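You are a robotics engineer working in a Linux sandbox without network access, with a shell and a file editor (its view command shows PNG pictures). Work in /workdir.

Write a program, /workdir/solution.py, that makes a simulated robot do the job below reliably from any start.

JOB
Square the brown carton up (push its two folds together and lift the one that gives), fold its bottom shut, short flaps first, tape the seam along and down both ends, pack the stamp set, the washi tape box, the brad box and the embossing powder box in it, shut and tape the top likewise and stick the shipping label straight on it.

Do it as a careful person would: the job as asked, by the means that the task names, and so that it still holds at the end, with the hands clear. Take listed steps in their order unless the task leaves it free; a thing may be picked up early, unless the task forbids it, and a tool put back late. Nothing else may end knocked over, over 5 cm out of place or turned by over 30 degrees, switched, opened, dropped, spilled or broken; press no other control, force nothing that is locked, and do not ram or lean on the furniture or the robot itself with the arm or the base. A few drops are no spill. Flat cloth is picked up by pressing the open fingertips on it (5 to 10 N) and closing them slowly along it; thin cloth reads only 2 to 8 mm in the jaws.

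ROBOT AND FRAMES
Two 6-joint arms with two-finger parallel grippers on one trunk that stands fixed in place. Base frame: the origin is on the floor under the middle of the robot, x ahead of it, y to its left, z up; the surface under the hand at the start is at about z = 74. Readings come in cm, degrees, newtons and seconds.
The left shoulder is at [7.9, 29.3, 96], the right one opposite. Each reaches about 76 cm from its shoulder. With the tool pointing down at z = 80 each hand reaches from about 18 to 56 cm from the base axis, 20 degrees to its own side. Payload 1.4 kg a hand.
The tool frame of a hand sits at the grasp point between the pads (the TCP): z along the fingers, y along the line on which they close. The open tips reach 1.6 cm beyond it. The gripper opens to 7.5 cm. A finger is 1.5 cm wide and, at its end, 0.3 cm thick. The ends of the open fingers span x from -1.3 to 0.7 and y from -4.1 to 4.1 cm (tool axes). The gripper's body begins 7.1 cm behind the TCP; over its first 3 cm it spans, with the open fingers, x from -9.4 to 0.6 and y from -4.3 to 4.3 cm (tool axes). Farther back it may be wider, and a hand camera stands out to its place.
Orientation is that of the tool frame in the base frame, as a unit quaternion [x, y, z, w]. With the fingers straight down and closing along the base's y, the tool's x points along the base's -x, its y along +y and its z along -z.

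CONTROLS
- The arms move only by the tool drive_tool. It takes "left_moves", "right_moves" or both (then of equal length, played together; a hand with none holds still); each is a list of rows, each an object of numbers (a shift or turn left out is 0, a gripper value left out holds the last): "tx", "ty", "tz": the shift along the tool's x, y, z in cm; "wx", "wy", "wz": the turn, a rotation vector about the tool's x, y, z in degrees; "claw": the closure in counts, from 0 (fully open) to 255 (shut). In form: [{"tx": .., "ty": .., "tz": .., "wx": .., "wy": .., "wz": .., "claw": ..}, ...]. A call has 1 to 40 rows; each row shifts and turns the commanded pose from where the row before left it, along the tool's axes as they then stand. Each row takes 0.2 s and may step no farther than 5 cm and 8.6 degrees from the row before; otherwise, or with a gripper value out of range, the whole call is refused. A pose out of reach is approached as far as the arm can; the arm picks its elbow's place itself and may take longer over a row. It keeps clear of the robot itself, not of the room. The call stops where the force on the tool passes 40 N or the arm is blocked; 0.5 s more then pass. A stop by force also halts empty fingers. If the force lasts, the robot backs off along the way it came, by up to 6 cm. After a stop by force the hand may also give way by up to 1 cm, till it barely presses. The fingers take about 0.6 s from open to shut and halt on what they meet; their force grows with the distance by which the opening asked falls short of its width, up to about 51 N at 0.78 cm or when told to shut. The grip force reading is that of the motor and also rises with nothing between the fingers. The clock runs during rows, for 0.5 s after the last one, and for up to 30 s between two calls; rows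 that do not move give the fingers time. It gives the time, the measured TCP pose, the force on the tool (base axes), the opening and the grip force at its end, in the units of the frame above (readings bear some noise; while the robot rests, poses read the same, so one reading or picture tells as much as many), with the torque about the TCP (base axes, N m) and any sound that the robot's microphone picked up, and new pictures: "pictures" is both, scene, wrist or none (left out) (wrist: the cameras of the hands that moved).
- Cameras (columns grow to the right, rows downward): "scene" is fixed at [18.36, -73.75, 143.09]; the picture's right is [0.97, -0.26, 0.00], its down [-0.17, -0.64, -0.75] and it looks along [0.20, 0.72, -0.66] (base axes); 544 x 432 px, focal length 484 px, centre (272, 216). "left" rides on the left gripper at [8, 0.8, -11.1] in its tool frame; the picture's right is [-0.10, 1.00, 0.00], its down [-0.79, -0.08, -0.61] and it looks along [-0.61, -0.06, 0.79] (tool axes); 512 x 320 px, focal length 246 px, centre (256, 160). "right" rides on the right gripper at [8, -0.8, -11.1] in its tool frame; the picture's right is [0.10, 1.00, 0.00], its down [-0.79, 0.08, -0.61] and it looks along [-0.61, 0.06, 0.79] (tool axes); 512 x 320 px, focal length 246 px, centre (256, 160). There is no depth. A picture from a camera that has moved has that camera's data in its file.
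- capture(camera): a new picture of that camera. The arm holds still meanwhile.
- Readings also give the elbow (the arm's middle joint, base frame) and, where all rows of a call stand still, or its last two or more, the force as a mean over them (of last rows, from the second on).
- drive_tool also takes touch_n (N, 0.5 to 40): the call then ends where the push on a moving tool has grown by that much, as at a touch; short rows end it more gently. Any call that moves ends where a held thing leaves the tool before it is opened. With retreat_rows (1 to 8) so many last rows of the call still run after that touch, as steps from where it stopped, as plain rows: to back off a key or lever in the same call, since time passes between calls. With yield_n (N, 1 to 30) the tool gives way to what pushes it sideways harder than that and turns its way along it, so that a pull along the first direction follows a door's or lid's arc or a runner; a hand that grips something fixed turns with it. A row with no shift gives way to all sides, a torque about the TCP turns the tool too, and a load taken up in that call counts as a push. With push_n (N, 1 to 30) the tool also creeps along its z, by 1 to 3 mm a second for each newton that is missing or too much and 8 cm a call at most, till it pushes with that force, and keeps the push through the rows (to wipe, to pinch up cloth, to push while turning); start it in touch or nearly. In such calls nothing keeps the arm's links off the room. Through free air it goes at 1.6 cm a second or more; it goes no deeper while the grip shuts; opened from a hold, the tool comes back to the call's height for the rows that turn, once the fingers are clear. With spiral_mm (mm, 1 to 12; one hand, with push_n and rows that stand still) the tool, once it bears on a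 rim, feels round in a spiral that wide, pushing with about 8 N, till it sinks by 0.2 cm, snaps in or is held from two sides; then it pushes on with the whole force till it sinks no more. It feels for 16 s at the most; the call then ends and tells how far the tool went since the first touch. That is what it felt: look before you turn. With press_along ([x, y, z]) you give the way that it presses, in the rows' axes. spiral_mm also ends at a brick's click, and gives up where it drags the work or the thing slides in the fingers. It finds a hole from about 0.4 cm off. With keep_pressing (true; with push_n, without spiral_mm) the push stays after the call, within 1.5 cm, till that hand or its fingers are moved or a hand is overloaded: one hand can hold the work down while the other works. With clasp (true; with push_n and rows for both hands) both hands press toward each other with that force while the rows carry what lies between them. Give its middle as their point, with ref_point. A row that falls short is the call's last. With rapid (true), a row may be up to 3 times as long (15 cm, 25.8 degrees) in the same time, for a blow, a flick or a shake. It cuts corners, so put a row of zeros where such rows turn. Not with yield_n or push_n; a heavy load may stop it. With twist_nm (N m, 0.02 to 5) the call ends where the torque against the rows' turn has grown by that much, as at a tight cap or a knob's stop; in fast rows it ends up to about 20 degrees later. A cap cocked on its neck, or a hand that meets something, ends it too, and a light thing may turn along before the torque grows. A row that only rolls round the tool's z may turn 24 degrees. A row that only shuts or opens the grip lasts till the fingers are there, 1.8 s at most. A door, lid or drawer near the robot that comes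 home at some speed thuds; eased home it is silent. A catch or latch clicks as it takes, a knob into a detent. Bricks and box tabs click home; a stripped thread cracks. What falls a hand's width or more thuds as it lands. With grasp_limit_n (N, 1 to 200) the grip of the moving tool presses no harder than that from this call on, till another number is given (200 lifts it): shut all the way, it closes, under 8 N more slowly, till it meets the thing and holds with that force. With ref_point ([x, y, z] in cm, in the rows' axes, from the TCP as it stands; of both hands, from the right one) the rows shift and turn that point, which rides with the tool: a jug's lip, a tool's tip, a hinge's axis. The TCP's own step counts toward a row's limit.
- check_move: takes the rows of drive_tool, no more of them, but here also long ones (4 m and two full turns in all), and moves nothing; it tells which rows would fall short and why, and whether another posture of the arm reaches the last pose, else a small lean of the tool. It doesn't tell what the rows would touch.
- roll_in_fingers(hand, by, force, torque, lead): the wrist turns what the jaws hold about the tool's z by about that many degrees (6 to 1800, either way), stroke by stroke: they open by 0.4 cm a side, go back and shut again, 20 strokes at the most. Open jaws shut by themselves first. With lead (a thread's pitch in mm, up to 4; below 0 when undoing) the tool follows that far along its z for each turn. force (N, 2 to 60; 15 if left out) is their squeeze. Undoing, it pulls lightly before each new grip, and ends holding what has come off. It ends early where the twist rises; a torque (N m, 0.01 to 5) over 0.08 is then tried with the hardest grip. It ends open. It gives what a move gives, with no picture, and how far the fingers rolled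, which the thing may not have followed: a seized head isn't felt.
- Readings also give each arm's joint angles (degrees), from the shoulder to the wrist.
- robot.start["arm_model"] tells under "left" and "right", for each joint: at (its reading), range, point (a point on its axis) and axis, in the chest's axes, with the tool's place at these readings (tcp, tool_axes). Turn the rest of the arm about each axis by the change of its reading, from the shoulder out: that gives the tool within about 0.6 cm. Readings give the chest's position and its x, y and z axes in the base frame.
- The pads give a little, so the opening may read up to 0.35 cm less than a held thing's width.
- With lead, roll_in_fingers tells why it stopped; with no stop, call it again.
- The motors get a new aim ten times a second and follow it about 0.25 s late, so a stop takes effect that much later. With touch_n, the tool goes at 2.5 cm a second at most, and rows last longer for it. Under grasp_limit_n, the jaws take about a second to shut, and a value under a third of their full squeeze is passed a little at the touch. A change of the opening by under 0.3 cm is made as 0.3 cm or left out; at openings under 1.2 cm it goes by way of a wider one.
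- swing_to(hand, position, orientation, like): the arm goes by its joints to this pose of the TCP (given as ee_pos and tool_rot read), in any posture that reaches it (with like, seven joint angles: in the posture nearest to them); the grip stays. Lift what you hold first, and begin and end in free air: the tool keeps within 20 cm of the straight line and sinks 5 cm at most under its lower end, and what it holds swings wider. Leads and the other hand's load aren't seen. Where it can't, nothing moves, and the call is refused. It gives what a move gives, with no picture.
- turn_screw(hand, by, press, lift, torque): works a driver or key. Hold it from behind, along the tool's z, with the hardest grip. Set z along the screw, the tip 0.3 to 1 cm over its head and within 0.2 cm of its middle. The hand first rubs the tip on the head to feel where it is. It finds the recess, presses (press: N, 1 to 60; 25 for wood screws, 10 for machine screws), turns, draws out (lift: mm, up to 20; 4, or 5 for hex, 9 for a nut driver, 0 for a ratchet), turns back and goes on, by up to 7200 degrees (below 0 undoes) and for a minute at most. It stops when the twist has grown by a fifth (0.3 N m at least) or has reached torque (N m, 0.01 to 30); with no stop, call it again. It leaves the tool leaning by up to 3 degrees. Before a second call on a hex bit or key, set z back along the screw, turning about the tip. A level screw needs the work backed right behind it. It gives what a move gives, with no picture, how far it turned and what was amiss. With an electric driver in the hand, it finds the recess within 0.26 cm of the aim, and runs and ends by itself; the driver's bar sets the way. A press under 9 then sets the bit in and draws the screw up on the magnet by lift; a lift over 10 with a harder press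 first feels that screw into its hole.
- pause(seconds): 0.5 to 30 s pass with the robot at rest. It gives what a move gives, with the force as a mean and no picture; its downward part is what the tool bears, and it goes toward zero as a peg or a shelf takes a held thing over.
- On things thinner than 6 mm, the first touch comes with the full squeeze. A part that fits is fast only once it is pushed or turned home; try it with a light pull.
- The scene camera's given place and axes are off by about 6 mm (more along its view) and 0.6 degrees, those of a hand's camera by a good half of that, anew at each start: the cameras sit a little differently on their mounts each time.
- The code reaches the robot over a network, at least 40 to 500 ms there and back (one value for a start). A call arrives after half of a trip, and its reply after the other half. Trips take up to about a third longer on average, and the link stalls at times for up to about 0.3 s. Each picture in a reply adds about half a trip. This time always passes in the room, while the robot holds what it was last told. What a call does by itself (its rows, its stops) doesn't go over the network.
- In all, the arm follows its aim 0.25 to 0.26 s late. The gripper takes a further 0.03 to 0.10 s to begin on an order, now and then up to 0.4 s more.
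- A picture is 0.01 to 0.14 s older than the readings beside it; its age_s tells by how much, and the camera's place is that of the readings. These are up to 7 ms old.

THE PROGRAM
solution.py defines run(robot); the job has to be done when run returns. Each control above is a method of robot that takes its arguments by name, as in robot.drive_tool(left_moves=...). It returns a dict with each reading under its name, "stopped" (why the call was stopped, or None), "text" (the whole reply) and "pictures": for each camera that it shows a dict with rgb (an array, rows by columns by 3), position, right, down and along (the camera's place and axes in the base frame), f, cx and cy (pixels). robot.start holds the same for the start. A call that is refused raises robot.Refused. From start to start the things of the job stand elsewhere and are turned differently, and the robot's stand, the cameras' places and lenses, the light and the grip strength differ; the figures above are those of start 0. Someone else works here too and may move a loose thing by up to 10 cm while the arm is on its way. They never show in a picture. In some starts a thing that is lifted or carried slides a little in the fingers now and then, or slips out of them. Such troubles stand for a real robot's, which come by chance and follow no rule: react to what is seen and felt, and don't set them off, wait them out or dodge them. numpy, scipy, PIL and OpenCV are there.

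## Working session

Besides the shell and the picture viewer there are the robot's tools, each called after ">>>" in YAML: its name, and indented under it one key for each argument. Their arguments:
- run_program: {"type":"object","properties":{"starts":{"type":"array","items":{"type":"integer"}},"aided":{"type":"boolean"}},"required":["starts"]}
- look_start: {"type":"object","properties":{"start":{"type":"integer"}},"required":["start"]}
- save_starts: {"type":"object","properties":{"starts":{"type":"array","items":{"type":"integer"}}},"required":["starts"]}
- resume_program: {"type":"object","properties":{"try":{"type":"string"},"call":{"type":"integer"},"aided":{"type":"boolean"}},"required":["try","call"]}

Start 0 reads:
time_s: 0.0
left_ee_pos: [35.01, 18.52, 95.66]
left_tool_rot: [0.002, 1.0, 0.003, 0.003]
left_contact_force: [-0.8, -0.3, 0.4]
left_wrist_torque: [-0.01, -0.01, -0.03]
left_grip_width: 7.5
left_finger_force: 0.0
left_joint angles: [19.3, 17.8, 0.0, 89.3, 72.7, 90.5, 19.1]
left_elbow: [15.5, 26.72, 121.1]
right_ee_pos: [30.38, -13.72, 95.55]
right_tool_rot: [0.0, 1.0, 0.003, -0.001]
right_contact_force: [-0.6, 0.1, -0.3]
right_wrist_torque: [-0.01, -0.01, -0.01]
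right_grip_width: 7.5
right_finger_force: 0.1
right_joint angles: [29.3, 13.0, 0.0, 95.7, 71.3, 89.6, 29.3]
right_elbow: [12.88, -26.1, 121.69]
chest position: [0.02, -0.02, 96.0]
chest axes: [[1.0, 0.0, 0.0], [0.0, 1.0, 0.0], [0.0, 0.0, 1.0]]
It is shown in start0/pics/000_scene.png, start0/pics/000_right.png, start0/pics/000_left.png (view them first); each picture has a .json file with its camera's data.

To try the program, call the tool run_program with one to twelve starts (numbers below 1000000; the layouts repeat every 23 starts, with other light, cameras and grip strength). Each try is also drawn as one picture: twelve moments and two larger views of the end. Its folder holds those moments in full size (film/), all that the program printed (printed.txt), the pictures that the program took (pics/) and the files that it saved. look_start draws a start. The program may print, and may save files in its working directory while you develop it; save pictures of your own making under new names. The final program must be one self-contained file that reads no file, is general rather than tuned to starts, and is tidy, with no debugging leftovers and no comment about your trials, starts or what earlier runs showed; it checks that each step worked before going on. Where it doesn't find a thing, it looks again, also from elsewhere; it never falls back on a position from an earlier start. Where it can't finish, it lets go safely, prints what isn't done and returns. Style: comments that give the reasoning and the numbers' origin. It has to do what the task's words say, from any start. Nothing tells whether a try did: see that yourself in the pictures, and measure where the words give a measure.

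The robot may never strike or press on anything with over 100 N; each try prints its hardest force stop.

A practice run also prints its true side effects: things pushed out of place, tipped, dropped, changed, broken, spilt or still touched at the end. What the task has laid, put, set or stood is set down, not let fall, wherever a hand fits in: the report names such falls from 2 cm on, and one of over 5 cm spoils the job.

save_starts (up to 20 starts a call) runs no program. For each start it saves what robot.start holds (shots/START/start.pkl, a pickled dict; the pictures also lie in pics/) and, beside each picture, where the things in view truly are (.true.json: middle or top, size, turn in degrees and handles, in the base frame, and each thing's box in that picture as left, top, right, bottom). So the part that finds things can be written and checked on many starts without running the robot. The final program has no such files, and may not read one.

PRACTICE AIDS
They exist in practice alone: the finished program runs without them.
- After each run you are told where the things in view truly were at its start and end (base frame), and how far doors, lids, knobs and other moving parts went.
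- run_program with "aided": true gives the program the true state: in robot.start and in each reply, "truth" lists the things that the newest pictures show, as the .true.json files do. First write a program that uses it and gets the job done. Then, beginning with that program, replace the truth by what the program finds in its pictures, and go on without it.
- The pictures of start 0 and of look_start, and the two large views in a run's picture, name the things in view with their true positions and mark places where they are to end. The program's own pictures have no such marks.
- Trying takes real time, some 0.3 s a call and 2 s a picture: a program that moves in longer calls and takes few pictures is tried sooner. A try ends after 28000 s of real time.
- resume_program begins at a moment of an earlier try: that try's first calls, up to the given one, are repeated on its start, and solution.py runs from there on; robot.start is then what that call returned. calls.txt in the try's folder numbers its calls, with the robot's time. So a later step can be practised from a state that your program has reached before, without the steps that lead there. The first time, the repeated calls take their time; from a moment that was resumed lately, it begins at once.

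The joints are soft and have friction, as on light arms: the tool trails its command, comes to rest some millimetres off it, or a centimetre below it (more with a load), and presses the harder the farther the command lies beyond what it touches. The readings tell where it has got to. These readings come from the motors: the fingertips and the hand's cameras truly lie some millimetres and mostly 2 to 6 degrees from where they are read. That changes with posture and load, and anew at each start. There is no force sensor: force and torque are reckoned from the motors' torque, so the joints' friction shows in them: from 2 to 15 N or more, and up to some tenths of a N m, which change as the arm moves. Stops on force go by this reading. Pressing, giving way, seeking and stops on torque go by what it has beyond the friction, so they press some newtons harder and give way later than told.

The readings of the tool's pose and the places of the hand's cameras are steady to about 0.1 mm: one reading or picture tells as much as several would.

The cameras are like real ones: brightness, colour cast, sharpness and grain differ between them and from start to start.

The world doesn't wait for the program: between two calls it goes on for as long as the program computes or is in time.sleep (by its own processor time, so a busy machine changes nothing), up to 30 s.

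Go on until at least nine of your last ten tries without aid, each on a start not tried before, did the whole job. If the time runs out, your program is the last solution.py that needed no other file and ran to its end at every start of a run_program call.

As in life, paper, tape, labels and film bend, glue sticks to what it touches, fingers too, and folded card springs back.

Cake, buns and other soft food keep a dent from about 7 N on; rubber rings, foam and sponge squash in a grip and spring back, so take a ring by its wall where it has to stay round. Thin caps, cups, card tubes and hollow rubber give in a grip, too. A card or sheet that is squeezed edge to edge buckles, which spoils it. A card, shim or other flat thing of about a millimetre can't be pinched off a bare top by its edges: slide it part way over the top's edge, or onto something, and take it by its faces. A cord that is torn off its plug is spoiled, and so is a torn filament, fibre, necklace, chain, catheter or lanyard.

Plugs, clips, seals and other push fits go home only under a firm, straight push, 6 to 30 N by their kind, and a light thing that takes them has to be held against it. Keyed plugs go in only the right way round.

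```bash
cd /workdir; ls -laR . | head -50; cat start0/pics/*.json; nproc; free -g; python3 -c "import numpy, scipy, cv2, PIL; print(numpy.__version__, scipy.__version__, cv2.__version__, PIL.__version__)"; python3 --version
```

```text
.:
total 16
drwxr-xr-x  4 agent agent 4096 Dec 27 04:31 .
drwxr-xr-x 22 root  root  4096 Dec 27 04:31 ..
drwxr-xr-x  2 agent agent 4096 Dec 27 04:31 pics
drwxr-xr-x  3 agent agent 4096 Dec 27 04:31 start0

./pics:
total 8
drwxr-xr-x 2 agent agent 4096 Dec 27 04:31 .
drwxr-xr-x 4 agent agent 4096 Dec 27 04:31 ..

./start0:
total 12
drwxr-xr-x 3 agent agent 4096 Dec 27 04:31 .
drwxr-xr-x 4 agent agent 4096 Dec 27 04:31 ..
drwxr-xr-x 2 agent agent 4096 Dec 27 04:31 pics

./start0/pics:
total 836
drwxr-xr-x 2 agent agent   4096 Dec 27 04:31 .
drwxr-xr-x 3 agent agent   4096 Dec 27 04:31 ..
-rw-r--r-- 1 agent agent    197 Jan  1  1970 000_left.json
-rw-r--r-- 1 agent agent 235325 Jan  1  1970 000_left.png
-rw-r--r-- 1 agent agent    196 Jan  1  1970 000_right.json
-rw-r--r-- 1 agent agent 243340 Jan  1  1970 000_right.png
-rw-r--r-- 1 agent agent    196 Jan  1  1970 000_scene.json
-rw-r--r-- 1 agent agent 349835 Jan  1  1970 000_scene.png
{"position": [26.93, 19.18, 106.69], "right": [0.1018, 0.9947, 0.0087], "down": [0.7832, -0.0855, 0.6159], "along": [0.6134, -0.0559, -0.7878], "f": 246.0, "cx": 256.0, "cy": 160.0, "age_s": 0.042}{"position": [22.37, -14.6, 106.66], "right": [-0.0958, 0.9954, 0.0073], "down": [0.7886, 0.0713, 0.6107], "along": [0.6074, 0.0643, -0.7918], "f": 246.0, "cx": 256.0, "cy": 160.0, "age_s": 0.035}{"position": [18.36, -73.75, 143.09], "right": [0.9654, -0.2606, 0.0], "down": [-0.1727, -0.6396, -0.749], "along": [0.1952, 0.7231, -0.6625], "f": 484.3, "cx": 272.0, "cy": 216.0, "age_s": 0.046}2
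               total        used        free      shared  buff/cache   available
Mem:               3           0           3           0           0           3
Swap:              0           0           0
2.3.5 1.16.1 4.12.0 12.3.0
Python 3.13.15
```

View /workdir/start0/pics/000_scene.png

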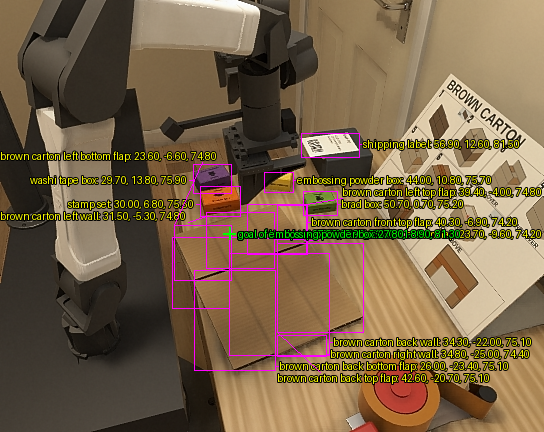

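View /workdir/start0/pics/000_left.png

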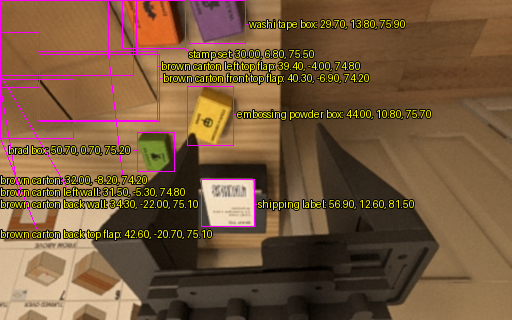

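View /workdir/start0/pics/000_right.png

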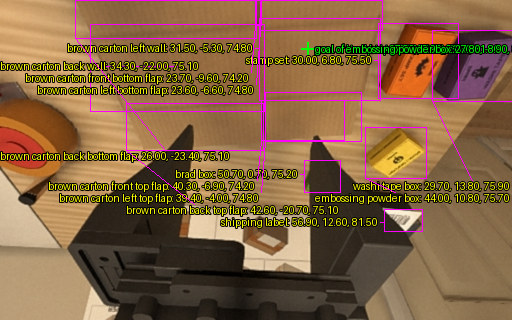

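>>> save_starts:
  starts: [0,1,2,3,4,5,6,7,8,9,10,11,12,13,14,15,16,17,18,19]

```text
shots/0: start.pkl, pics/000_scene.true.json, pics/000_right.true.json, pics/000_left.true.json
shots/1: start.pkl, pics/000_scene.true.json, pics/000_right.true.json, pics/000_left.true.json
shots/2: start.pkl, pics/000_scene.true.json, pics/000_right.true.json, pics/000_left.true.json
shots/3: start.pkl, pics/000_scene.true.json, pics/000_right.true.json, pics/000_left.true.json
shots/4: start.pkl, pics/000_scene.true.json, pics/000_right.true.json, pics/000_left.true.json
shots/5: start.pkl, pics/000_scene.true.json, pics/000_right.true.json, pics/000_left.true.json
shots/6: start.pkl, pics/000_scene.true.json, pics/000_right.true.json, pics/000_left.true.json
shots/7: start.pkl, pics/000_scene.true.json, pics/000_right.true.json, pics/000_left.true.json
shots/8: start.pkl, pics/000_scene.true.json, pics/000_right.true.json, pics/000_left.true.json
shots/9: start.pkl, pics/000_scene.true.json, pics/000_right.true.json, pics/000_left.true.json
shots/10: start.pkl, pics/000_scene.true.json, pics/000_right.true.json, pics/000_left.true.json
shots/11: start.pkl, pics/000_scene.true.json, pics/000_right.true.json, pics/000_left.true.json
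shots/12: start.pkl, pics/000_scene.true.json, pics/000_right.true.json, pics/000_left.true.json
shots/13: start.pkl, pics/000_scene.true.json, pics/000_right.true.json, pics/000_left.true.json
shots/14: start.pkl, pics/000_scene.true.json, pics/000_right.true.json, pics/000_left.true.json
shots/15: start.pkl, pics/000_scene.true.json, pics/000_right.true.json, pics/000_left.true.json
shots/16: start.pkl, pics/000_scene.true.json, pics/000_right.true.json, pics/000_left.true.json
shots/17: start.pkl, pics/000_scene.true.json, pics/000_right.true.json, pics/000_left.true.json
shots/18: start.pkl, pics/000_scene.true.json, pics/000_right.true.json, pics/000_left.true.json
shots/19: start.pkl, pics/000_scene.true.json, pics/000_right.true.json, pics/000_left.true.json
```

```bash
cd /workdir; ls -R shots/0; cat shots/0/pics/000_scene.true.json; python3 -c "
import pickle
d=pickle.load(open('shots/0/start.pkl','rb'))
for k,v in d.items():
    if k=='pictures':
        for c,p in v.items(): print(c,{a:(b.shape if hasattr(b,'shape') else b) for a,b in p.items()})
    else: print(k,v)
"
```

```text
shots/0:
pics
start.pkl

shots/0/pics:
000_left.json
000_left.png
000_left.true.json
000_right.json
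000_right.png
000_right.true.json
000_scene.json
000_scene.png
000_scene.true.json
{"time_s": 0.0, "things": [{"name": "brown carton", "centre": [32.0, -8.2, 74.2], "size": [20.0, 9.6, 0.4], "yaw": -81.0, "tilt": 0, "foot_top_z": [74.0, 74.3]}, {"name": "stamp set", "centre": [30.0, 6.8, 75.5], "size": [7.8, 4.8, 3.0], "yaw": 0.0, "tilt": 0, "foot_top_z": [74.0, 77.0], "box": [200, 186, 240, 216]}, {"name": "brown carton inside", "top": [27.8, -8.9, 81.3], "size": [18.8, 12.8], "yaw": -81.0}, {"name": "washi tape box", "centre": [29.7, 13.8, 75.9], "size": [7.2, 4.6, 3.8], "yaw": -170.0, "tilt": 0, "foot_top_z": [74.0, 77.8], "box": [193, 164, 231, 193]}, {"name": "brad box", "centre": [50.7, 0.7, 75.2], "size": [6.4, 4.2, 2.4], "yaw": -5.0, "tilt": 0, "foot_top_z": [74.0, 76.4], "box": [303, 191, 337, 215]}, {"name": "embossing powder box", "centre": [44.0, 10.8, 75.7], "size": [6.8, 4.4, 3.4], "yaw": 153.0, "tilt": 0, "foot_top_z": [74.0, 77.4], "box": [264, 172, 293, 192]}, {"name": "shipping label", "centre": [56.9, 12.6, 81.5], "size": [7.6, 11.4, 0.0], "yaw": -93.0, "tilt": 0, "foot_top_z": [81.4, 81.6], "box": [301, 133, 359, 157]}, {"name": "brown carton left wall", "centre": [31.5, -5.3, 74.8], "moves": "turns", "axis": [-0.99, -0.16, 0.0], "pivot": [32.6, -12.2, 74.9], "now": 2.0, "shut_open": [90.0, 0.0], "box": [206, 212, 274, 268]}, {"name": "brown carton back wall", "centre": [34.3, -22.0, 75.1], "moves": "turns", "axis": [-0.99, -0.16, 0.0], "pivot": [35.9, -31.9, 74.9], "now": 178.0, "shut_open": [90.0, 0.0], "box": [229, 253, 329, 355]}, {"name": "brown carton front bottom flap", "centre": [23.7, -9.6, 74.2], "handles": [[20.5, -6.9, 74.2]], "moves": "turns", "axis": [-0.16, 0.99, 0.0], "pivot": [27.2, -9.0, 74.2], "now": 0.0, "shut_open": [90.0, 0.0], "box":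 [172, 237, 229, 308]}, {"name": "brown carton left bottom flap", "centre": [23.6, -6.6, 74.8], "handles": [[21.3, -9.2, 74.9]], "moves": "turns", "axis": [0.16, -0.99, 0.03], "pivot": [27.1, -6.0, 74.8], "now": 0.0, "shut_open": [90.0, 0.0], "box": [174, 225, 231, 280]}, {"name": "brown carton back bottom flap", "centre": [26.0, -23.4, 75.1], "handles": [[23.9, -27.1, 75.1]], "moves": "turns", "axis": [0.16, -0.99, 0.0], "pivot": [29.5, -22.8, 75.1], "now": 0.0, "shut_open": [90.0, 0.0], "box": [194, 270, 275, 370]}, {"name": "brown carton front top flap", "centre": [40.3, -6.9, 74.2], "handles": [[42.9, -6.4, 74.2]], "moves": "turns", "axis": [0.16, -0.99, 0.0], "pivot": [36.7, -7.5, 74.2], "now": 0.0, "shut_open": [90.0, 0.0], "box": [277, 205, 307, 254]}, {"name": "brown carton left top flap", "centre": [39.4, -4.0, 74.8], "handles": [[42.1, -3.5, 74.8]], "moves": "turns", "axis": [-0.16, 0.99, -0.03], "pivot": [35.9, -4.5, 74.8], "now": 0.0, "shut_open": [90.0, 0.0], "box": [247, 204, 306, 254]}, {"name": "brown carton right wall", "centre": [34.8, -25.0, 74.4], "moves": "turns", "axis": [-0.99, -0.16, 0.0], "pivot": [33.6, -18.1, 74.3], "now": 2.0, "shut_open": [90.0, 0.0], "box": [277, 335, 326, 356]}, {"name": "brown carton back top flap", "centre": [42.6, -20.7, 75.1], "handles": [[45.3, -20.2, 75.1]], "moves": "turns", "axis": [-0.16, 0.99, 0.0], "pivot": [39.0, -21.2, 75.1], "now": 0.0, "shut_open": [90.0, 0.0], "box": [277, 243, 363, 332]}]}stopped None
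text time_s: 0.0
left_ee_pos: [35.01, 18.52, 95.66]
left_tool_rot: [0.002, 1.0, 0.003, 0.003]
left_contact_force: [-0.8, -0.3, 0.4]
left_wrist_torque: [-0.01, -0.01, -0.03]
left_grip_width: 7.5
left_finger_force: 0.0
left_joint angles: [19.3, 17.8, 0.0, 89.3, 72.7, 90.5, 19.1]
left_elbow: [15.5, 26.72, 121.1]
right_ee_pos: [30.38, -13.72, 95.55]
right_tool_rot: [0.0, 1.0, 0.003, -0.001]
right_contact_force: [-0.6, 0.1, -0.3]
right_wrist_torque: [-0.01, -0.01, -0.01]
right_grip_width: 7.5
right_finger_force: 0.1
right_joint angles: [29.3, 13.0, 0.0, 95.7, 71.3, 89.6, 29.3]
right_elbow: [12.88, -26.1, 121.69]
chest position: [0.02, -0.02, 96.0]
chest axes: [[1.0, 0.0, 0.0], [0.0, 1.0, 0.0], [0.0, 0.0, 1.0]]
time_s 0.0
left_ee_pos [35.01, 18.52, 95.66]
left_tool_rot [0.002, 1.0, 0.003, 0.003]
left_contact_force [-0.8, -0.3, 0.4]
left_wrist_torque [-0.01, -0.01, -0.03]
left_grip_width 7.5
left_finger_force 0.0
left_joint angles [19.3, 17.8, 0.0, 89.3, 72.7, 90.5, 19.1]
left_elbow [15.5, 26.72, 121.1]
right_ee_pos [30.38, -13.72, 95.55]
right_tool_rot [0.0, 1.0, 0.003, -0.001]
right_contact_force [-0.6, 0.1, -0.3]
right_wrist_torque [-0.01, -0.01, -0.01]
right_grip_width 7.5
right_finger_force 0.1
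right_joint angles [29.3, 13.0, 0.0, 95.7, 71.3, 89.6, 29.3]
right_elbow [12.88, -26.1, 121.69]
chest position [0.02, -0.02, 96.0]
chest axes [[1.0, 0.0, 0.0], [0.0, 1.0, 0.0], [0.0, 0.0, 1.0]]
scene {'position': (3,), 'right': (3,), 'down': (3,), 'along': (3,), 'f': 484.3, 'cx': 272.0, 'cy': 216.0, 'age_s': 0.046, 'rgb': (432, 544, 3)}
right {'position': (3,), 'right': (3,), 'down': (3,), 'along': (3,), 'f': 246.0, 'cx': 256.0, 'cy': 160.0, 'age_s': 0.035, 'rgb': (320, 512, 3)}
left {'position': (3,), 'right': (3,), 'down': (3,), 'along': (3,), 'f': 246.0, 'cx': 256.0, 'cy': 160.0, 'age_s': 0.042, 'rgb': (320, 512, 3)}
arm_model {'left': {'at': [19.25, 17.81, 0.0, 89.25, 72.74, 90.51, 19.1], 'range': [[-148.0, 173.0], [-88.0, 118.0], [0.0, 0.0], [2.0, 175.0], [-88.0, 88.0], [2.0, 178.0], [-118.0, 118.0]], 'point': [[6.0, 30.0, -4.09], [7.89, 29.34, 0.0], [7.89, 29.34, 0.0], [15.51, 26.68, 25.14], [39.28, 18.37, 23.68], [43.04, 17.06, 16.3], [39.33, 18.39, 12.75]], 'axis': [[0.0, 0.0, -1.0], [0.3297, 0.9441, 0.0], [0.0, 0.0, 0.0], [0.3297, 0.9441, 0.0], [0.3297, 0.9441, 0.0], [0.9441, -0.3297, 0.0035], [-0.0062, -0.0072, 1.0]], 'slides': [False, False, False, False, False, False, False], 'tcp': [35.01, 18.5, -0.37], 'tool_axes': [[-1.0, 0.0027, -0.0062], [0.0026, 1.0, 0.0072], [0.0062, 0.0072, -1.0]]}, 'right': {'at': [29.31, 12.96, 0.0, 95.71, 71.27, 89.64, 29.32], 'range': [[-148.0, 173.0], [-88.0, 118.0], [0.0, 0.0], [2.0, 175.0], [-88.0, 88.0], [2.0, 178.0], [-118.0, 118.0]], 'point': [[6.0, -30.0, -4.09], [7.74, -29.02, 0.0], [7.74, -29.02, 0.0], [12.91, -26.12, 25.73], [34.82, -13.82, 23.57], [38.27, -11.88, 16.17], [34.82, -13.79, 12.64]], 'axis': [[0.0, 0.0, 1.0], [-0.4896, 0.872, 0.0], [0.0, 0.0, 0.0], [-0.4896, 0.872, 0.0], [-0.4896, 0.872, 0.0], [-0.872, -0.4896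, -0.0011], [-0.0021, 0.006, -1.0]], 'slides': [False, False, False, False, False, False, False], 'tcp': [30.39, -13.71, -0.45], 'tool_axes': [[-1.0, 0.0001, 0.0021], [0.0001, 1.0, 0.006], [-0.0021, 0.006, -1.0]]}}
```

>>> save_starts:
  starts: [20,21,22]

```text
shots/20: start.pkl, pics/000_scene.true.json, pics/000_right.true.json, pics/000_left.true.json
shots/21: start.pkl, pics/000_scene.true.json, pics/000_right.true.json, pics/000_left.true.json
shots/22: start.pkl, pics/000_scene.true.json, pics/000_right.true.json, pics/000_left.true.json
```

```bash
cd /workdir; mkdir -p v tools; cat > tools/mont.py <<'E'
import sys, cv2, numpy as np
# mont.py out scale cols files...
out=sys.argv[1]; s=float(sys.argv[2]); cols=int(sys.argv[3]); fs=sys.argv[4:]
ims=[cv2.imread(f) for f in fs]
ims=[cv2.resize(i,None,fx=s,fy=s,interpolation=cv2.INTER_CUBIC if s>1 else cv2.INTER_AREA) for i in ims]
h=max(i.shape[0] for i in ims); w=max(i.shape[1] for i in ims)
rows=(len(ims)+cols-1)//cols
M=np.zeros((rows*h,cols*w,3),np.uint8)
for k,i in enumerate(ims):
    r,c=divmod(k,cols); M[r*h:r*h+i.shape[0],c*w:c*w+i.shape[1]]=i
    t='/'.join(fs[k].split('/')[-3:]).replace('pics/','').replace('.png','')
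    cv2.putText(M,t[-34:],(c*w+3,r*h+12),0,0.42,(0,255,255),1)
cv2.imwrite(out,M)
E
python3 tools/mont.py v/a.png 2.5 1 shots/0/pics/000_scene.png
python3 tools/mont.py v/b.png 0.8 4 shots/{1,2,3,4,5,6,7,8,9,10,11,12}/pics/000_scene.png
python3 tools/mont.py v/c.png 0.8 4 shots/{13,14,15,16,17,18,19,20,21,22}/pics/000_scene.png
```

```text
(no output)
```

View /workdir/v/a.png

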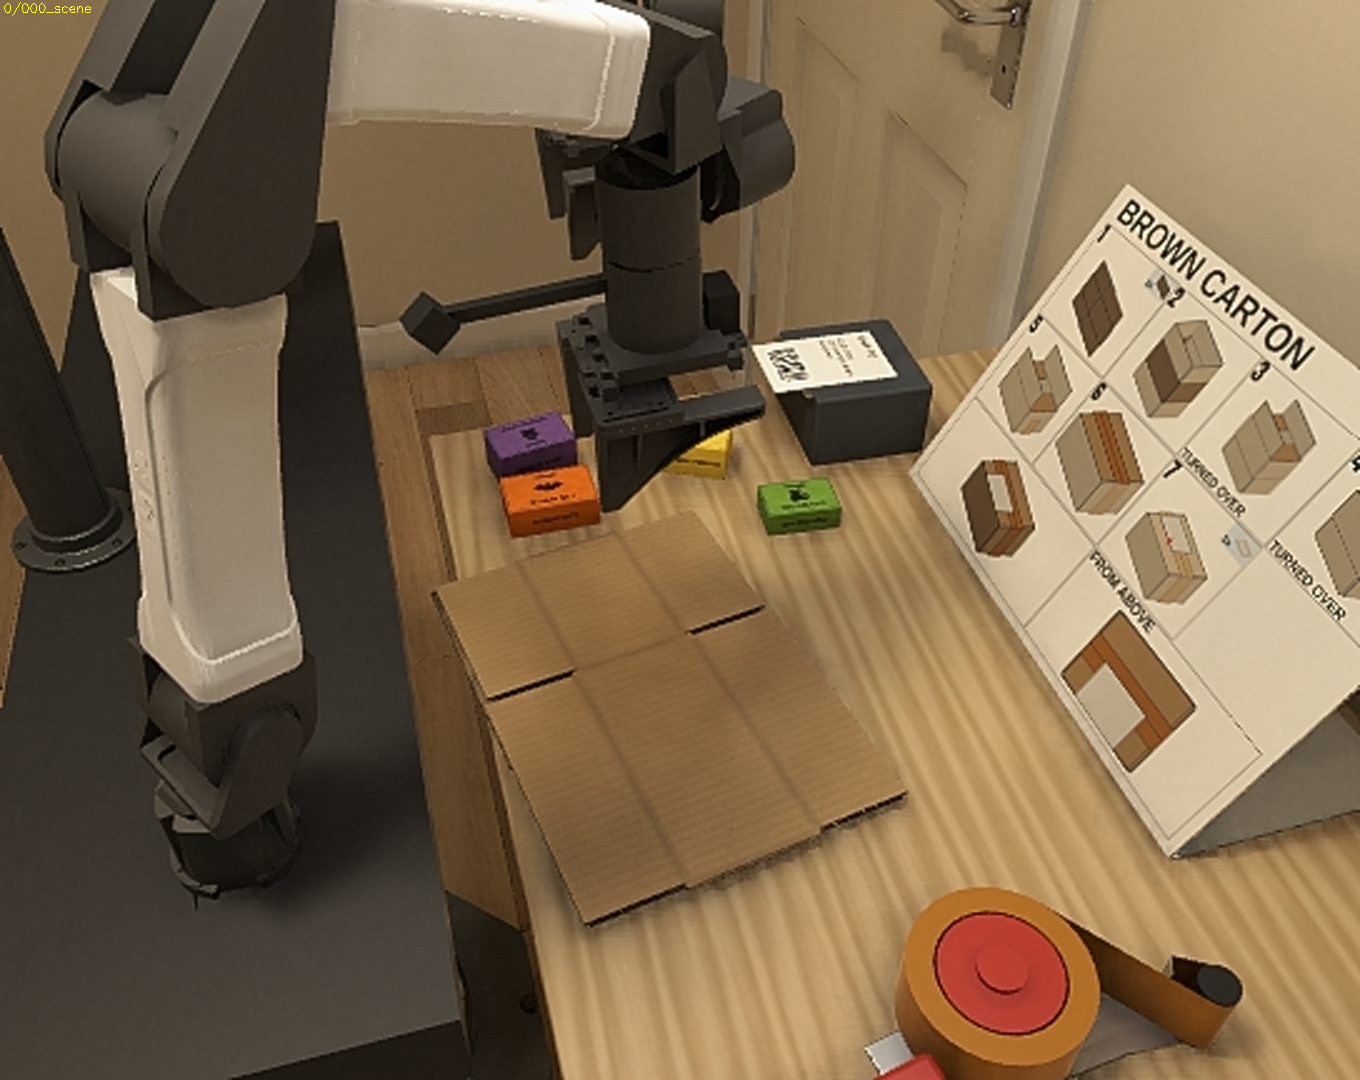

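View /workdir/v/b.png

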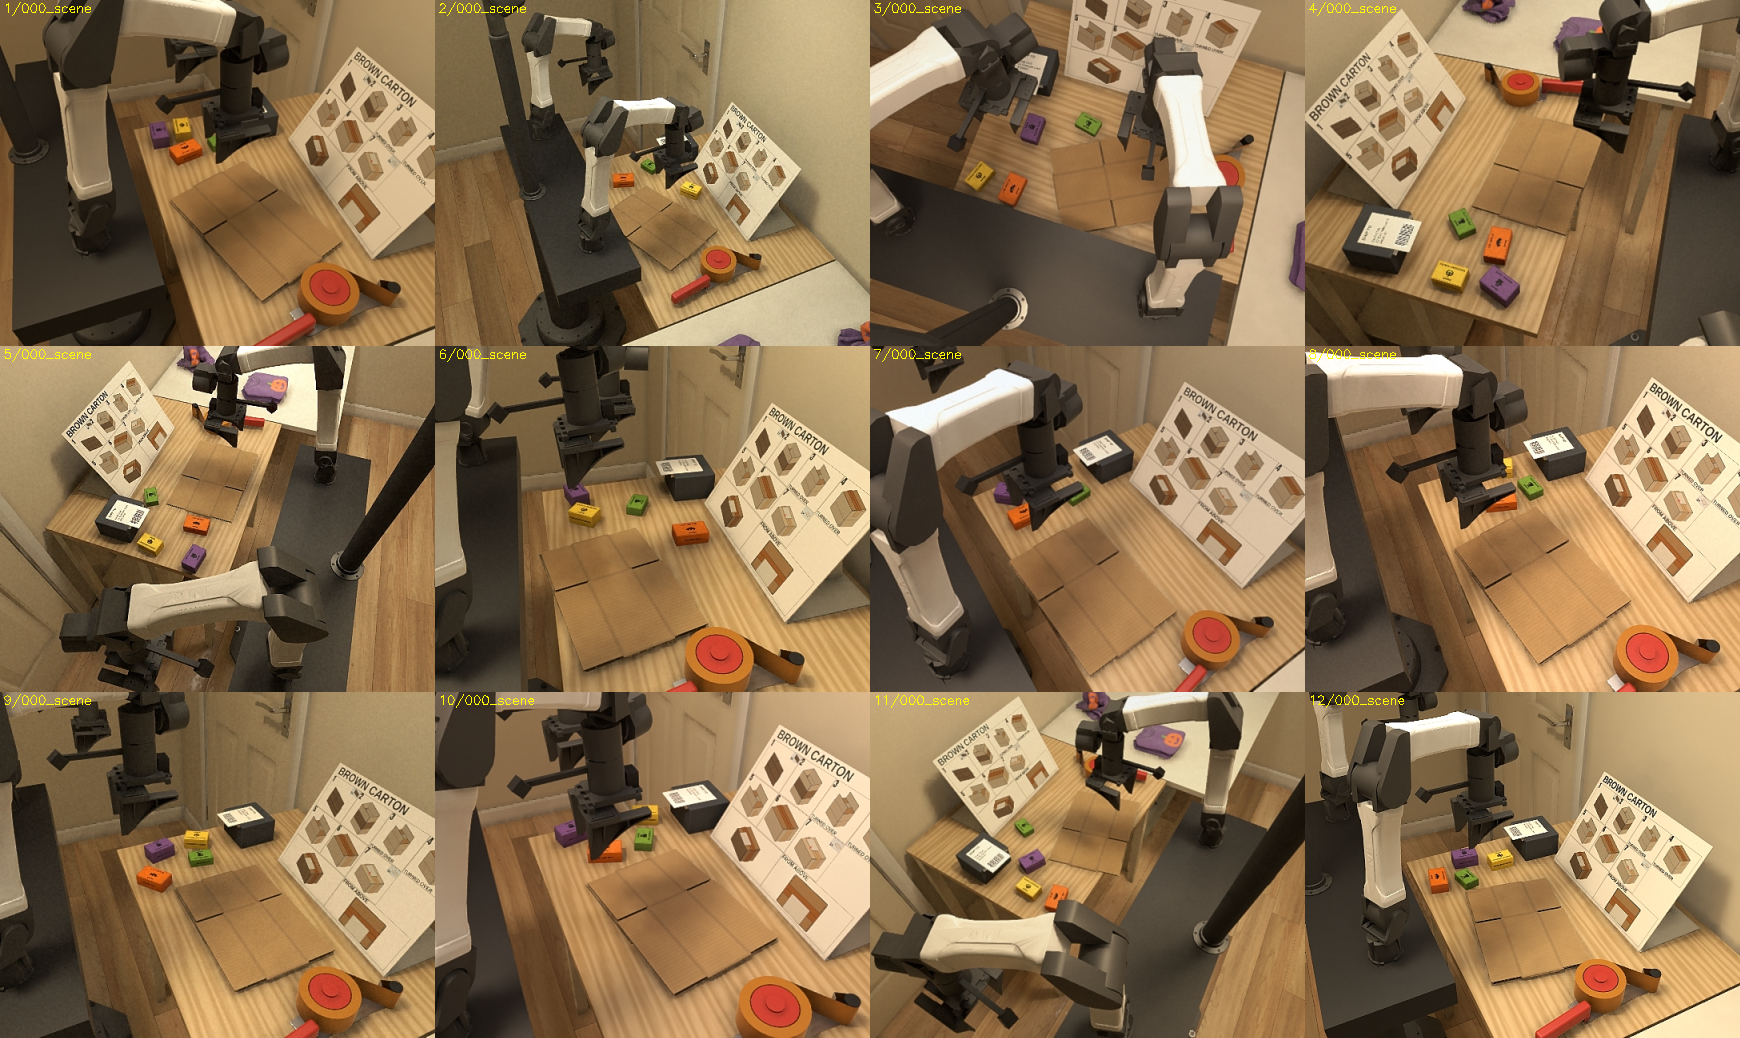

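View /workdir/v/c.png

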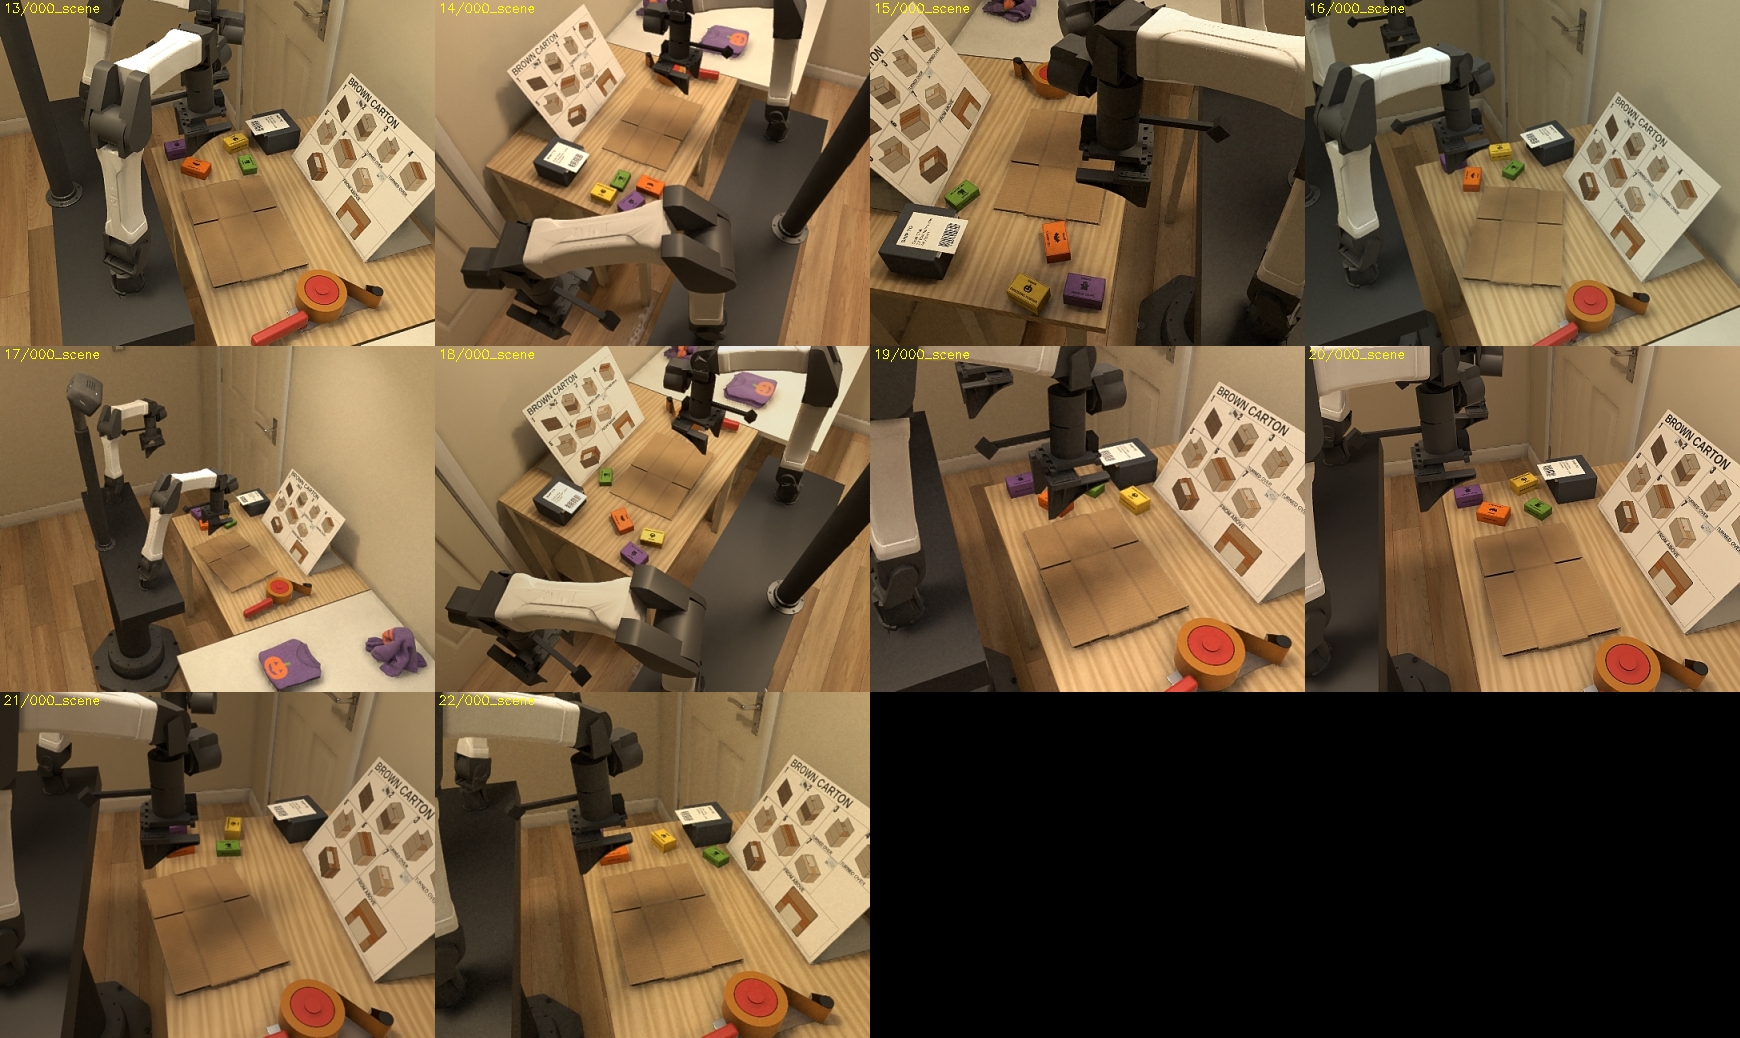

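```bash
cd /workdir; python3 -c "
import json,pickle
names={}
for s in range(23):
    T={}
    for c in ('scene','left','right'):
        for t in json.load(open(f'shots/{s}/pics/000_{c}.true.json'))['things']:
            T[t['name']]=t
    for n,t in T.items(): names.setdefault(n,[]).append((s,t))
for n,l in names.items():
    print('==',n,len(l))
    if 'flap' in n or 'wall' in n or 'inside' in n: 
        print(l[0][1]); continue
    for s,t in l: print(s,{k:v for k,v in t.items() if k not in('name','box','tilt')} if s==l[0][0] else (t.get('centre'),t.get('yaw'),t.get('size') if t.get('size')!=l[0][1].get('size') else '', t.get('handles','')))
" | cut -c1-260
```

```text
== brown carton 18
0 {'centre': [32.0, -8.2, 74.2], 'size': [20.0, 9.6, 0.4], 'yaw': -81.0, 'foot_top_z': [74.0, 74.3]}
1 ([38.0, -20.5, 74.2], -72.0, '', '')
3 ([29.2, -9.0, 74.2], -62.0, '', '')
4 ([47.5, -17.9, 74.2], -93.0, '', '')
5 ([42.5, -20.8, 74.2], -90.0, '', '')
6 ([32.3, -4.4, 74.2], -80.0, '', '')
8 ([45.9, -22.0, 74.2], -80.0, '', '')
9 ([52.9, -17.0, 74.2], -89.0, '', '')
10 ([47.1, -4.6, 74.2], -81.0, '', '')
11 ([40.1, -17.9, 74.2], -75.0, '', '')
13 ([36.8, -6.3, 74.2], -91.0, '', '')
14 ([45.3, -21.1, 74.2], -90.0, '', '')
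15 ([47.5, -0.7, 74.2], -90.0, '', '')
16 ([48.6, -15.3, 74.2], -118.0, '', '')
17 ([46.3, -11.8, 74.2], -80.0, '', '')
18 ([45.9, -21.1, 74.2], -88.0, '', '')
20 ([48.1, -7.0, 74.2], -91.0, '', '')
21 ([40.6, -6.4, 74.2], -80.0, '', '')
== stamp set 23
0 {'centre': [30.0, 6.8, 75.5], 'size': [7.8, 4.8, 3.0], 'yaw': 0.0, 'foot_top_z': [74.0, 77.0]}
1 ([32.2, -0.2, 75.5], 12.0, '', '')
2 ([29.1, 4.6, 75.5], 161.0, '', '')
3 ([21.7, 10.6, 75.5], 174.0, '', '')
4 ([49.8, 0.1, 75.5], 96.0, '', '')
5 ([40.9, -5.5, 75.5], 5.0, '', '')
6 ([53.8, 0.6, 75.5], 176.0, '', '')
7 ([34.8, 0.9, 75.5], -2.0, '', '')
8 ([48.3, -5.4, 75.5], 163.0, '', '')
9 ([37.0, -3.0, 75.5], 129.0, '', '')
10 ([41.1, 11.3, 75.5], 160.0, '', '')
11 ([38.0, 6.0, 75.5], -77.0, '', '')
12 ([26.4, 1.6, 75.5], 79.0, '', '')
13 ([31.6, 10.8, 75.5], -42.0, '', '')
14 ([35.0, -3.2, 75.5], 0.0, '', '')
15 ([43.6, 15.5, 75.5], 111.0, '', '')
16 ([40.2, 1.9, 75.5], -114.0, '', '')
17 ([45.2, 7.3, 75.5], -13.0, '', '')
18 ([46.3, -2.9, 75.5], 147.0, '', '')
19 ([41.1, 0.3, 75.5], -62.0, '', '')
20 ([43.1, 9.8, 75.5], 146.0, '', '')
21 ([37.6, 12.7, 75.5], 8.0, '', '')
22 ([40.0, 11.8, 75.5], 0.0, '', '')
== brown carton inside 23
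{'name': 'brown carton inside', 'top': [27.8, -8.9, 81.3], 'size': [18.8, 12.8], 'yaw': -81.0}
== washi tape box 23
0 {'centre': [29.7, 13.8, 75.9], 'size': [7.2, 4.6, 3.8], 'yaw': -170.0, 'foot_top_z': [74.0, 77.8]}
1 ([27.1, 8.6, 75.9], -94.0, '', '')
2 ([23.1, 16.6, 75.9], -5.0, '', '')
3 ([38.9, 10.9, 75.9], -1.0, '', '')
4 ([46.1, 9.4, 75.9], -21.0, '', '')
5 ([37.2, 6.5, 75.9], 82.0, '', '')
6 ([29.9, 23.7, 75.9], 105.0, '', '')
7 ([34.7, 9.6, 75.9], 136.0, '', '')
8 ([40.6, 3.5, 75.9], -34.0, '', '')
9 ([41.7, 8.1, 75.9], 13.0, '', '')
10 ([36.1, 21.1, 75.9], 12.0, '', '')
11 ([52.3, -1.2, 75.9], 67.0, '', '')
12 ([36.7, 8.0, 75.9], -7.0, '', '')
13 ([28.4, 20.3, 75.9], 1.0, '', '')
14 ([37.3, 5.2, 75.9], 71.0, '', '')
15 ([35.9, 25.4, 75.9], 179.0, '', '')
16 ([37.3, 11.6, 75.9], 2.0, '', '')
17 ([43.8, 16.3, 75.9], -77.0, '', '')
18 ([36.0, 5.7, 75.9], -8.0, '', '')
19 ([35.0, 10.3, 75.9], 0.0, '', '')
20 ([37.9, 18.6, 75.9], 2.0, '', '')
21 ([36.7, 21.0, 75.9], 9.0, '', '')
22 ([35.9, 20.0, 75.9], -108.0, '', '')
== brad box 23
0 {'centre': [50.7, 0.7, 75.2], 'size': [6.4, 4.2, 2.4], 'yaw': -5.0, 'foot_top_z': [74.0, 76.4]}
1 ([42.7, 0.9, 75.2], 5.0, '', '')
2 ([41.5, 8.3, 75.2], -69.0, '', '')
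3 ([45.0, -2.9, 75.2], 77.0, '', '')
4 ([59.7, -3.0, 75.2], -45.0, '', '')
5 ([60.1, -11.7, 75.2], 122.0, '', '')
6 ([44.7, 15.9, 75.2], -120.0, '', '')
7 ([50.4, 0.2, 75.2], 8.0, '', '')
8 ([57.2, -4.2, 75.2], 96.0, '', '')
9 ([51.3, 1.0, 75.2], -9.0, '', '')
10 ([51.4, 12.6, 75.2], 61.0, '', '')
11 ([63.7, -11.9, 75.2], 159.0, '', '')
12 ([33.9, -0.9, 75.2], 102.0, '', '')
13 ([46.5, 8.0, 75.2], 86.0, '', '')
14 ([44.5, -1.6, 75.2], 92.0, '', '')
15 ([66.9, 7.2, 75.2], 60.0, '', '')
16 ([53.1, 1.6, 75.2], -144.0, '', '')
17 ([55.3, 4.6, 75.2], -163.0, '', '')
18 ([61.8, -15.3, 75.2], 123.0, '', '')
19 ([51.6, 3.4, 75.2], 120.0, '', '')
20 ([54.9, 9.0, 75.2], -58.0, '', '')
21 ([50.7, 10.2, 75.2], 174.0, '', '')
22 ([67.2, 3.9, 75.2], 111.0, '', '')
== embossing powder box 23
0 {'centre': [44.0, 10.8, 75.7], 'size': [6.8, 4.4, 3.4], 'yaw': 153.0, 'foot_top_z': [74.0, 77.4]}
1 ([33.9, 9.1, 75.7], -98.0, '', '')
2 ([49.5, -10.8, 75.7], -55.0, '', '')
3 ([22.3, 19.9, 75.7], 160.0, '', '')
4 ([56.8, 10.4, 75.7], 0.0, '', '')
5 ([51.8, 6.2, 75.7], 171.0, '', '')
6 ([30.8, 14.1, 75.7], 142.0, '', '')
7 ([44.7, 10.5, 75.7], -57.0, '', '')
8 ([52.8, 5.7, 75.7], -22.0, '', '')
9 ([53.3, 9.1, 75.7], -30.0, '', '')
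10 ([55.5, 21.7, 75.7], -23.0, '', '')
11 ([47.1, 7.6, 75.7], -4.0, '', '')
12 ([45.9, 2.7, 75.7], -2.0, '', '')
13 ([46.3, 18.0, 75.7], 12.0, '', '')
14 ([46.5, 5.3, 75.7], 0.0, '', '')
15 ([46.1, 27.5, 75.7], 161.0, '', '')
16 ([52.2, 10.7, 75.7], -10.0, '', '')
17 ([55.7, 14.3, 75.7], 144.0, '', '')
18 ([34.8, -2.5, 75.7], 18.0, '', '')
19 ([59.3, -6.8, 75.7], 103.0, '', '')
20 ([54.2, 20.4, 75.7], -162.0, '', '')
21 ([53.7, 18.5, 75.7], -105.0, '', '')
22 ([55.2, 14.2, 75.7], -73.0, '', '')
== shipping label 23
0 {'centre': [56.9, 12.6, 81.5], 'size': [7.6, 11.4, 0.0], 'yaw': -93.0, 'foot_top_z': [81.4, 81.6]}
1 ([51.1, 5.9, 81.5], -92.0, '', '')
2 ([53.1, 12.2, 81.5], -93.0, '', '')
3 ([51.9, 16.1, 81.5], -87.0, '', '')
4 ([71.3, 7.1, 81.5], -84.0, '', '')
5 ([61.0, 1.2, 81.5], -90.0, '', '')
6 ([57.8, 22.3, 81.5], -94.0, '', '')
7 ([61.0, 6.2, 81.5], -90.0, '', '')
8 ([65.8, 2.5, 81.5], -93.0, '', '')
9 ([66.5, 7.7, 81.5], -89.0, '', '')
10 ([65.6, 17.2, 81.5], -92.0, '', '')
11 ([62.2, 6.6, 81.5], -95.0, '', '')
12 ([56.2, 6.6, 81.5], -93.0, '', '')
13 ([56.2, 17.2, 81.5], -87.0, '', '')
14 ([61.0, 1.3, 81.5], -90.0, '', '')
15 ([66.0, 21.3, 81.5], -90.0, '', '')
16 ([64.6, 6.6, 81.5], -85.0, '', '')
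17 ([69.5, 12.0, 81.5], -87.0, '', '')
18 ([63.9, 2.0, 81.5], -90.0, '', '')
19 ([61.0, 6.2, 81.5], -90.0, '', '')
20 ([63.6, 16.5, 81.5], -90.0, '', '')
21 ([69.9, 17.0, 81.5], -82.0, '', '')
22 ([66.0, 16.2, 81.5], -90.0, '', '')
== brown carton left wall 23
{'name': 'brown carton left wall', 'centre': [31.5, -5.3, 74.8], 'moves': 'turns', 'axis': [-0.99, -0.16, 0.0], 'pivot': [32.6, -12.2, 74.9], 'now': 2.0, 'shut_open': [90.0, 0.0], 'box': [259, 18, 380, 100]}
== brown carton back wall 23
{'name': 'brown carton back wall', 'centre': [34.3, -22.0, 75.1], 'moves': 'turns', 'axis': [-0.99, -0.16, 0.0], 'pivot': [35.9, -31.9, 74.9], 'now': 178.0, 'shut_open': [90.0, 0.0], 'box': [90, 24, 264, 111]}
== brown carton front bottom flap 23
{'name': 'brown carton front bottom flap', 'centre': [23.7, -9.6, 74.2], 'handles': [[20.5, -6.9, 74.2]], 'moves': 'turns', 'axis': [-0.16, 0.99, 0.0], 'pivot': [27.2, -9.0, 74.2], 'now': 0.0, 'shut_open': [90.0, 0.0], 'box': [255, 0, 261, 25]}
== brown carton left bottom flap 23
{'name': 'brown carton left bottom flap', 'centre': [23.6, -6.6, 74.8], 'handles': [[21.3, -9.2, 74.9]], 'moves': 'turns', 'axis': [0.16, -0.99, 0.03], 'pivot': [27.1, -6.0, 74.8], 'now': 0.0, 'shut_open': [90.0, 0.0], 'box': [260, 0, 382, 30]}
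== brown carton back bottom flap 23
{'name': 'brown carton back bottom flap', 'centre': [26.0, -23.4, 75.1], 'handles': [[23.9, -27.1, 75.1]], 'moves': 'turns', 'axis': [0.16, -0.99, 0.0], 'pivot': [29.5, -22.8, 75.1], 'now': 0.0, 'shut_open': [90.0, 0.0], 'box': [75, 0, 256, 38]}
== brown carton front top flap 21
{'name': 'brown carton front top flap', 'centre': [40.3, -6.9, 74.2], 'handles': [[42.9, -6.4, 74.2]], 'moves': 'turns', 'axis': [0.16, -0.99, 0.0], 'pivot': [36.7, -7.5, 74.2], 'now': 0.0, 'shut_open': [90.0, 0.0], 'box': [261, 100, 344, 140]}
== brown carton left top flap 22
{'name': 'brown carton left top flap', 'centre': [39.4, -4.0, 74.8], 'handles': [[42.1, -3.5, 74.8]], 'moves': 'turns', 'axis': [-0.16, 0.99, -0.03], 'pivot': [35.9, -4.5, 74.8], 'now': 0.0, 'shut_open': [90.0, 0.0], 'box': [265, 92, 361, 141]}
== brown carton right wall 13
{'name': 'brown carton right wall', 'centre': [34.8, -25.0, 74.4], 'moves': 'turns', 'axis': [-0.99, -0.16, 0.0], 'pivot': [33.6, -18.1, 74.3], 'now': 2.0, 'shut_open': [90.0, 0.0]}
== brown carton back top flap 15
{'name': 'brown carton back top flap', 'centre': [42.6, -20.7, 75.1], 'handles': [[45.3, -20.2, 75.1]], 'moves': 'turns', 'axis': [-0.16, 0.99, 0.0], 'pivot': [39.0, -21.2, 75.1], 'now': 0.0, 'shut_open': [90.0, 0.0], 'box': [126, 103, 263, 150]}
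== brown carton right bottom flap 13
{'name': 'brown carton right bottom flap', 'centre': [35.6, -39.2, 74.4], 'handles': [[32.3, -37.9, 74.3]], 'moves': 'turns', 'axis': [-0.31, 0.95, -0.03], 'pivot': [39.0, -38.1, 74.4], 'now': -0.0, 'shut_open': [90.0, 0.0]}
== label feeder 2
1 {'centre': [53.7, 5.8, 77.7], 'size': [12.0, 11.8, 7.5], 'yaw': -92.0, 'foot_top_z': [74.0, 81.5]}
20 ([66.2, 16.5, 77.7], -90.0, '', '')
== red tape gun 8
2 {'centre': [37.4, -46.9, 76.9], 'size': [30.7, 12.5, 5.8], 'yaw': 10.0, 'foot_top_z': [74.0, 79.8], 'handles': [[28.5, -50.2, 76.9]]}
3 ([37.4, -41.9, 76.9], 10.0, '', [[28.5, -45.2, 76.9]])
5 ([47.4, -56.9, 76.9], 10.0, '', [[38.5, -60.2, 76.9]])
11 ([52.4, -51.9, 76.9], 10.0, '', [[43.5, -55.2, 76.9]])
14 ([47.4, -56.8, 76.9], 10.0, '', [[38.5, -60.2, 76.9]])
15 ([52.4, -36.8, 76.9], 10.0, '', [[43.5, -40.2, 76.9]])
17 ([52.4, -46.9, 76.9], 10.0, '', [[43.5, -50.2, 76.9]])
18 ([47.4, -56.8, 76.9], 10.0, '', [[38.5, -60.2, 76.9]])
== carton leaflet 1
2 {'centre': [65.8, -18.4, 87.3], 'size': [42.0, 19.3, 26.5], 'yaw': -91.0, 'foot_top_z': [74.0, 100.5]}
== brown carton right top flap 1
{'name': 'brown carton right top flap', 'centre': [47.7, -34.1, 74.4], 'handles': [[50.1, -35.3, 74.4]], 'moves': 'turns', 'axis': [-0.47, -0.88, 0.03], 'pivot': [44.6, -32.4, 74.4], 'now': -0.0, 'shut_open': [90.0, 0.0]}
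```

>>> look_start:
  start: 2

```text
time_s: 0.0
left_ee_pos: [28.55, 42.73, 95.3]
left_tool_rot: [-0.002, 1.0, 0.007, -0.003]
left_contact_force: [0.3, -0.1, 0.2]
left_wrist_torque: [0.02, 0.03, 0.01]
left_grip_width: 7.49
left_finger_force: 0.1
left_joint angles: [-24.9, 6.0, 0.0, 104.5, 69.5, 90.8, -24.5]
left_elbow: [10.3, 32.0, 122.3]
right_ee_pos: [33.09, -21.09, 95.53]
right_tool_rot: [-0.001, 1.0, 0.004, -0.004]
right_contact_force: [-0.8, 0.3, -0.4]
right_wrist_torque: [-0.03, 0.0, 0.01]
right_grip_width: 7.49
right_finger_force: 0.1
right_joint angles: [15.5, 12.7, 0.0, 96.2, 71.5, 89.5, 15.5]
right_elbow: [13.49, -27.89, 121.79]
chest position: [0.01, -0.01, 95.98]
chest axes: [[1.0, 0.0, 0.0], [0.0, 1.0, 0.0], [0.0, 0.0, 1.0]]
pictures: runs/003_start2/pics/000_scene.png, runs/003_start2/pics/000_right.png, runs/003_start2/pics/000_left.png
```

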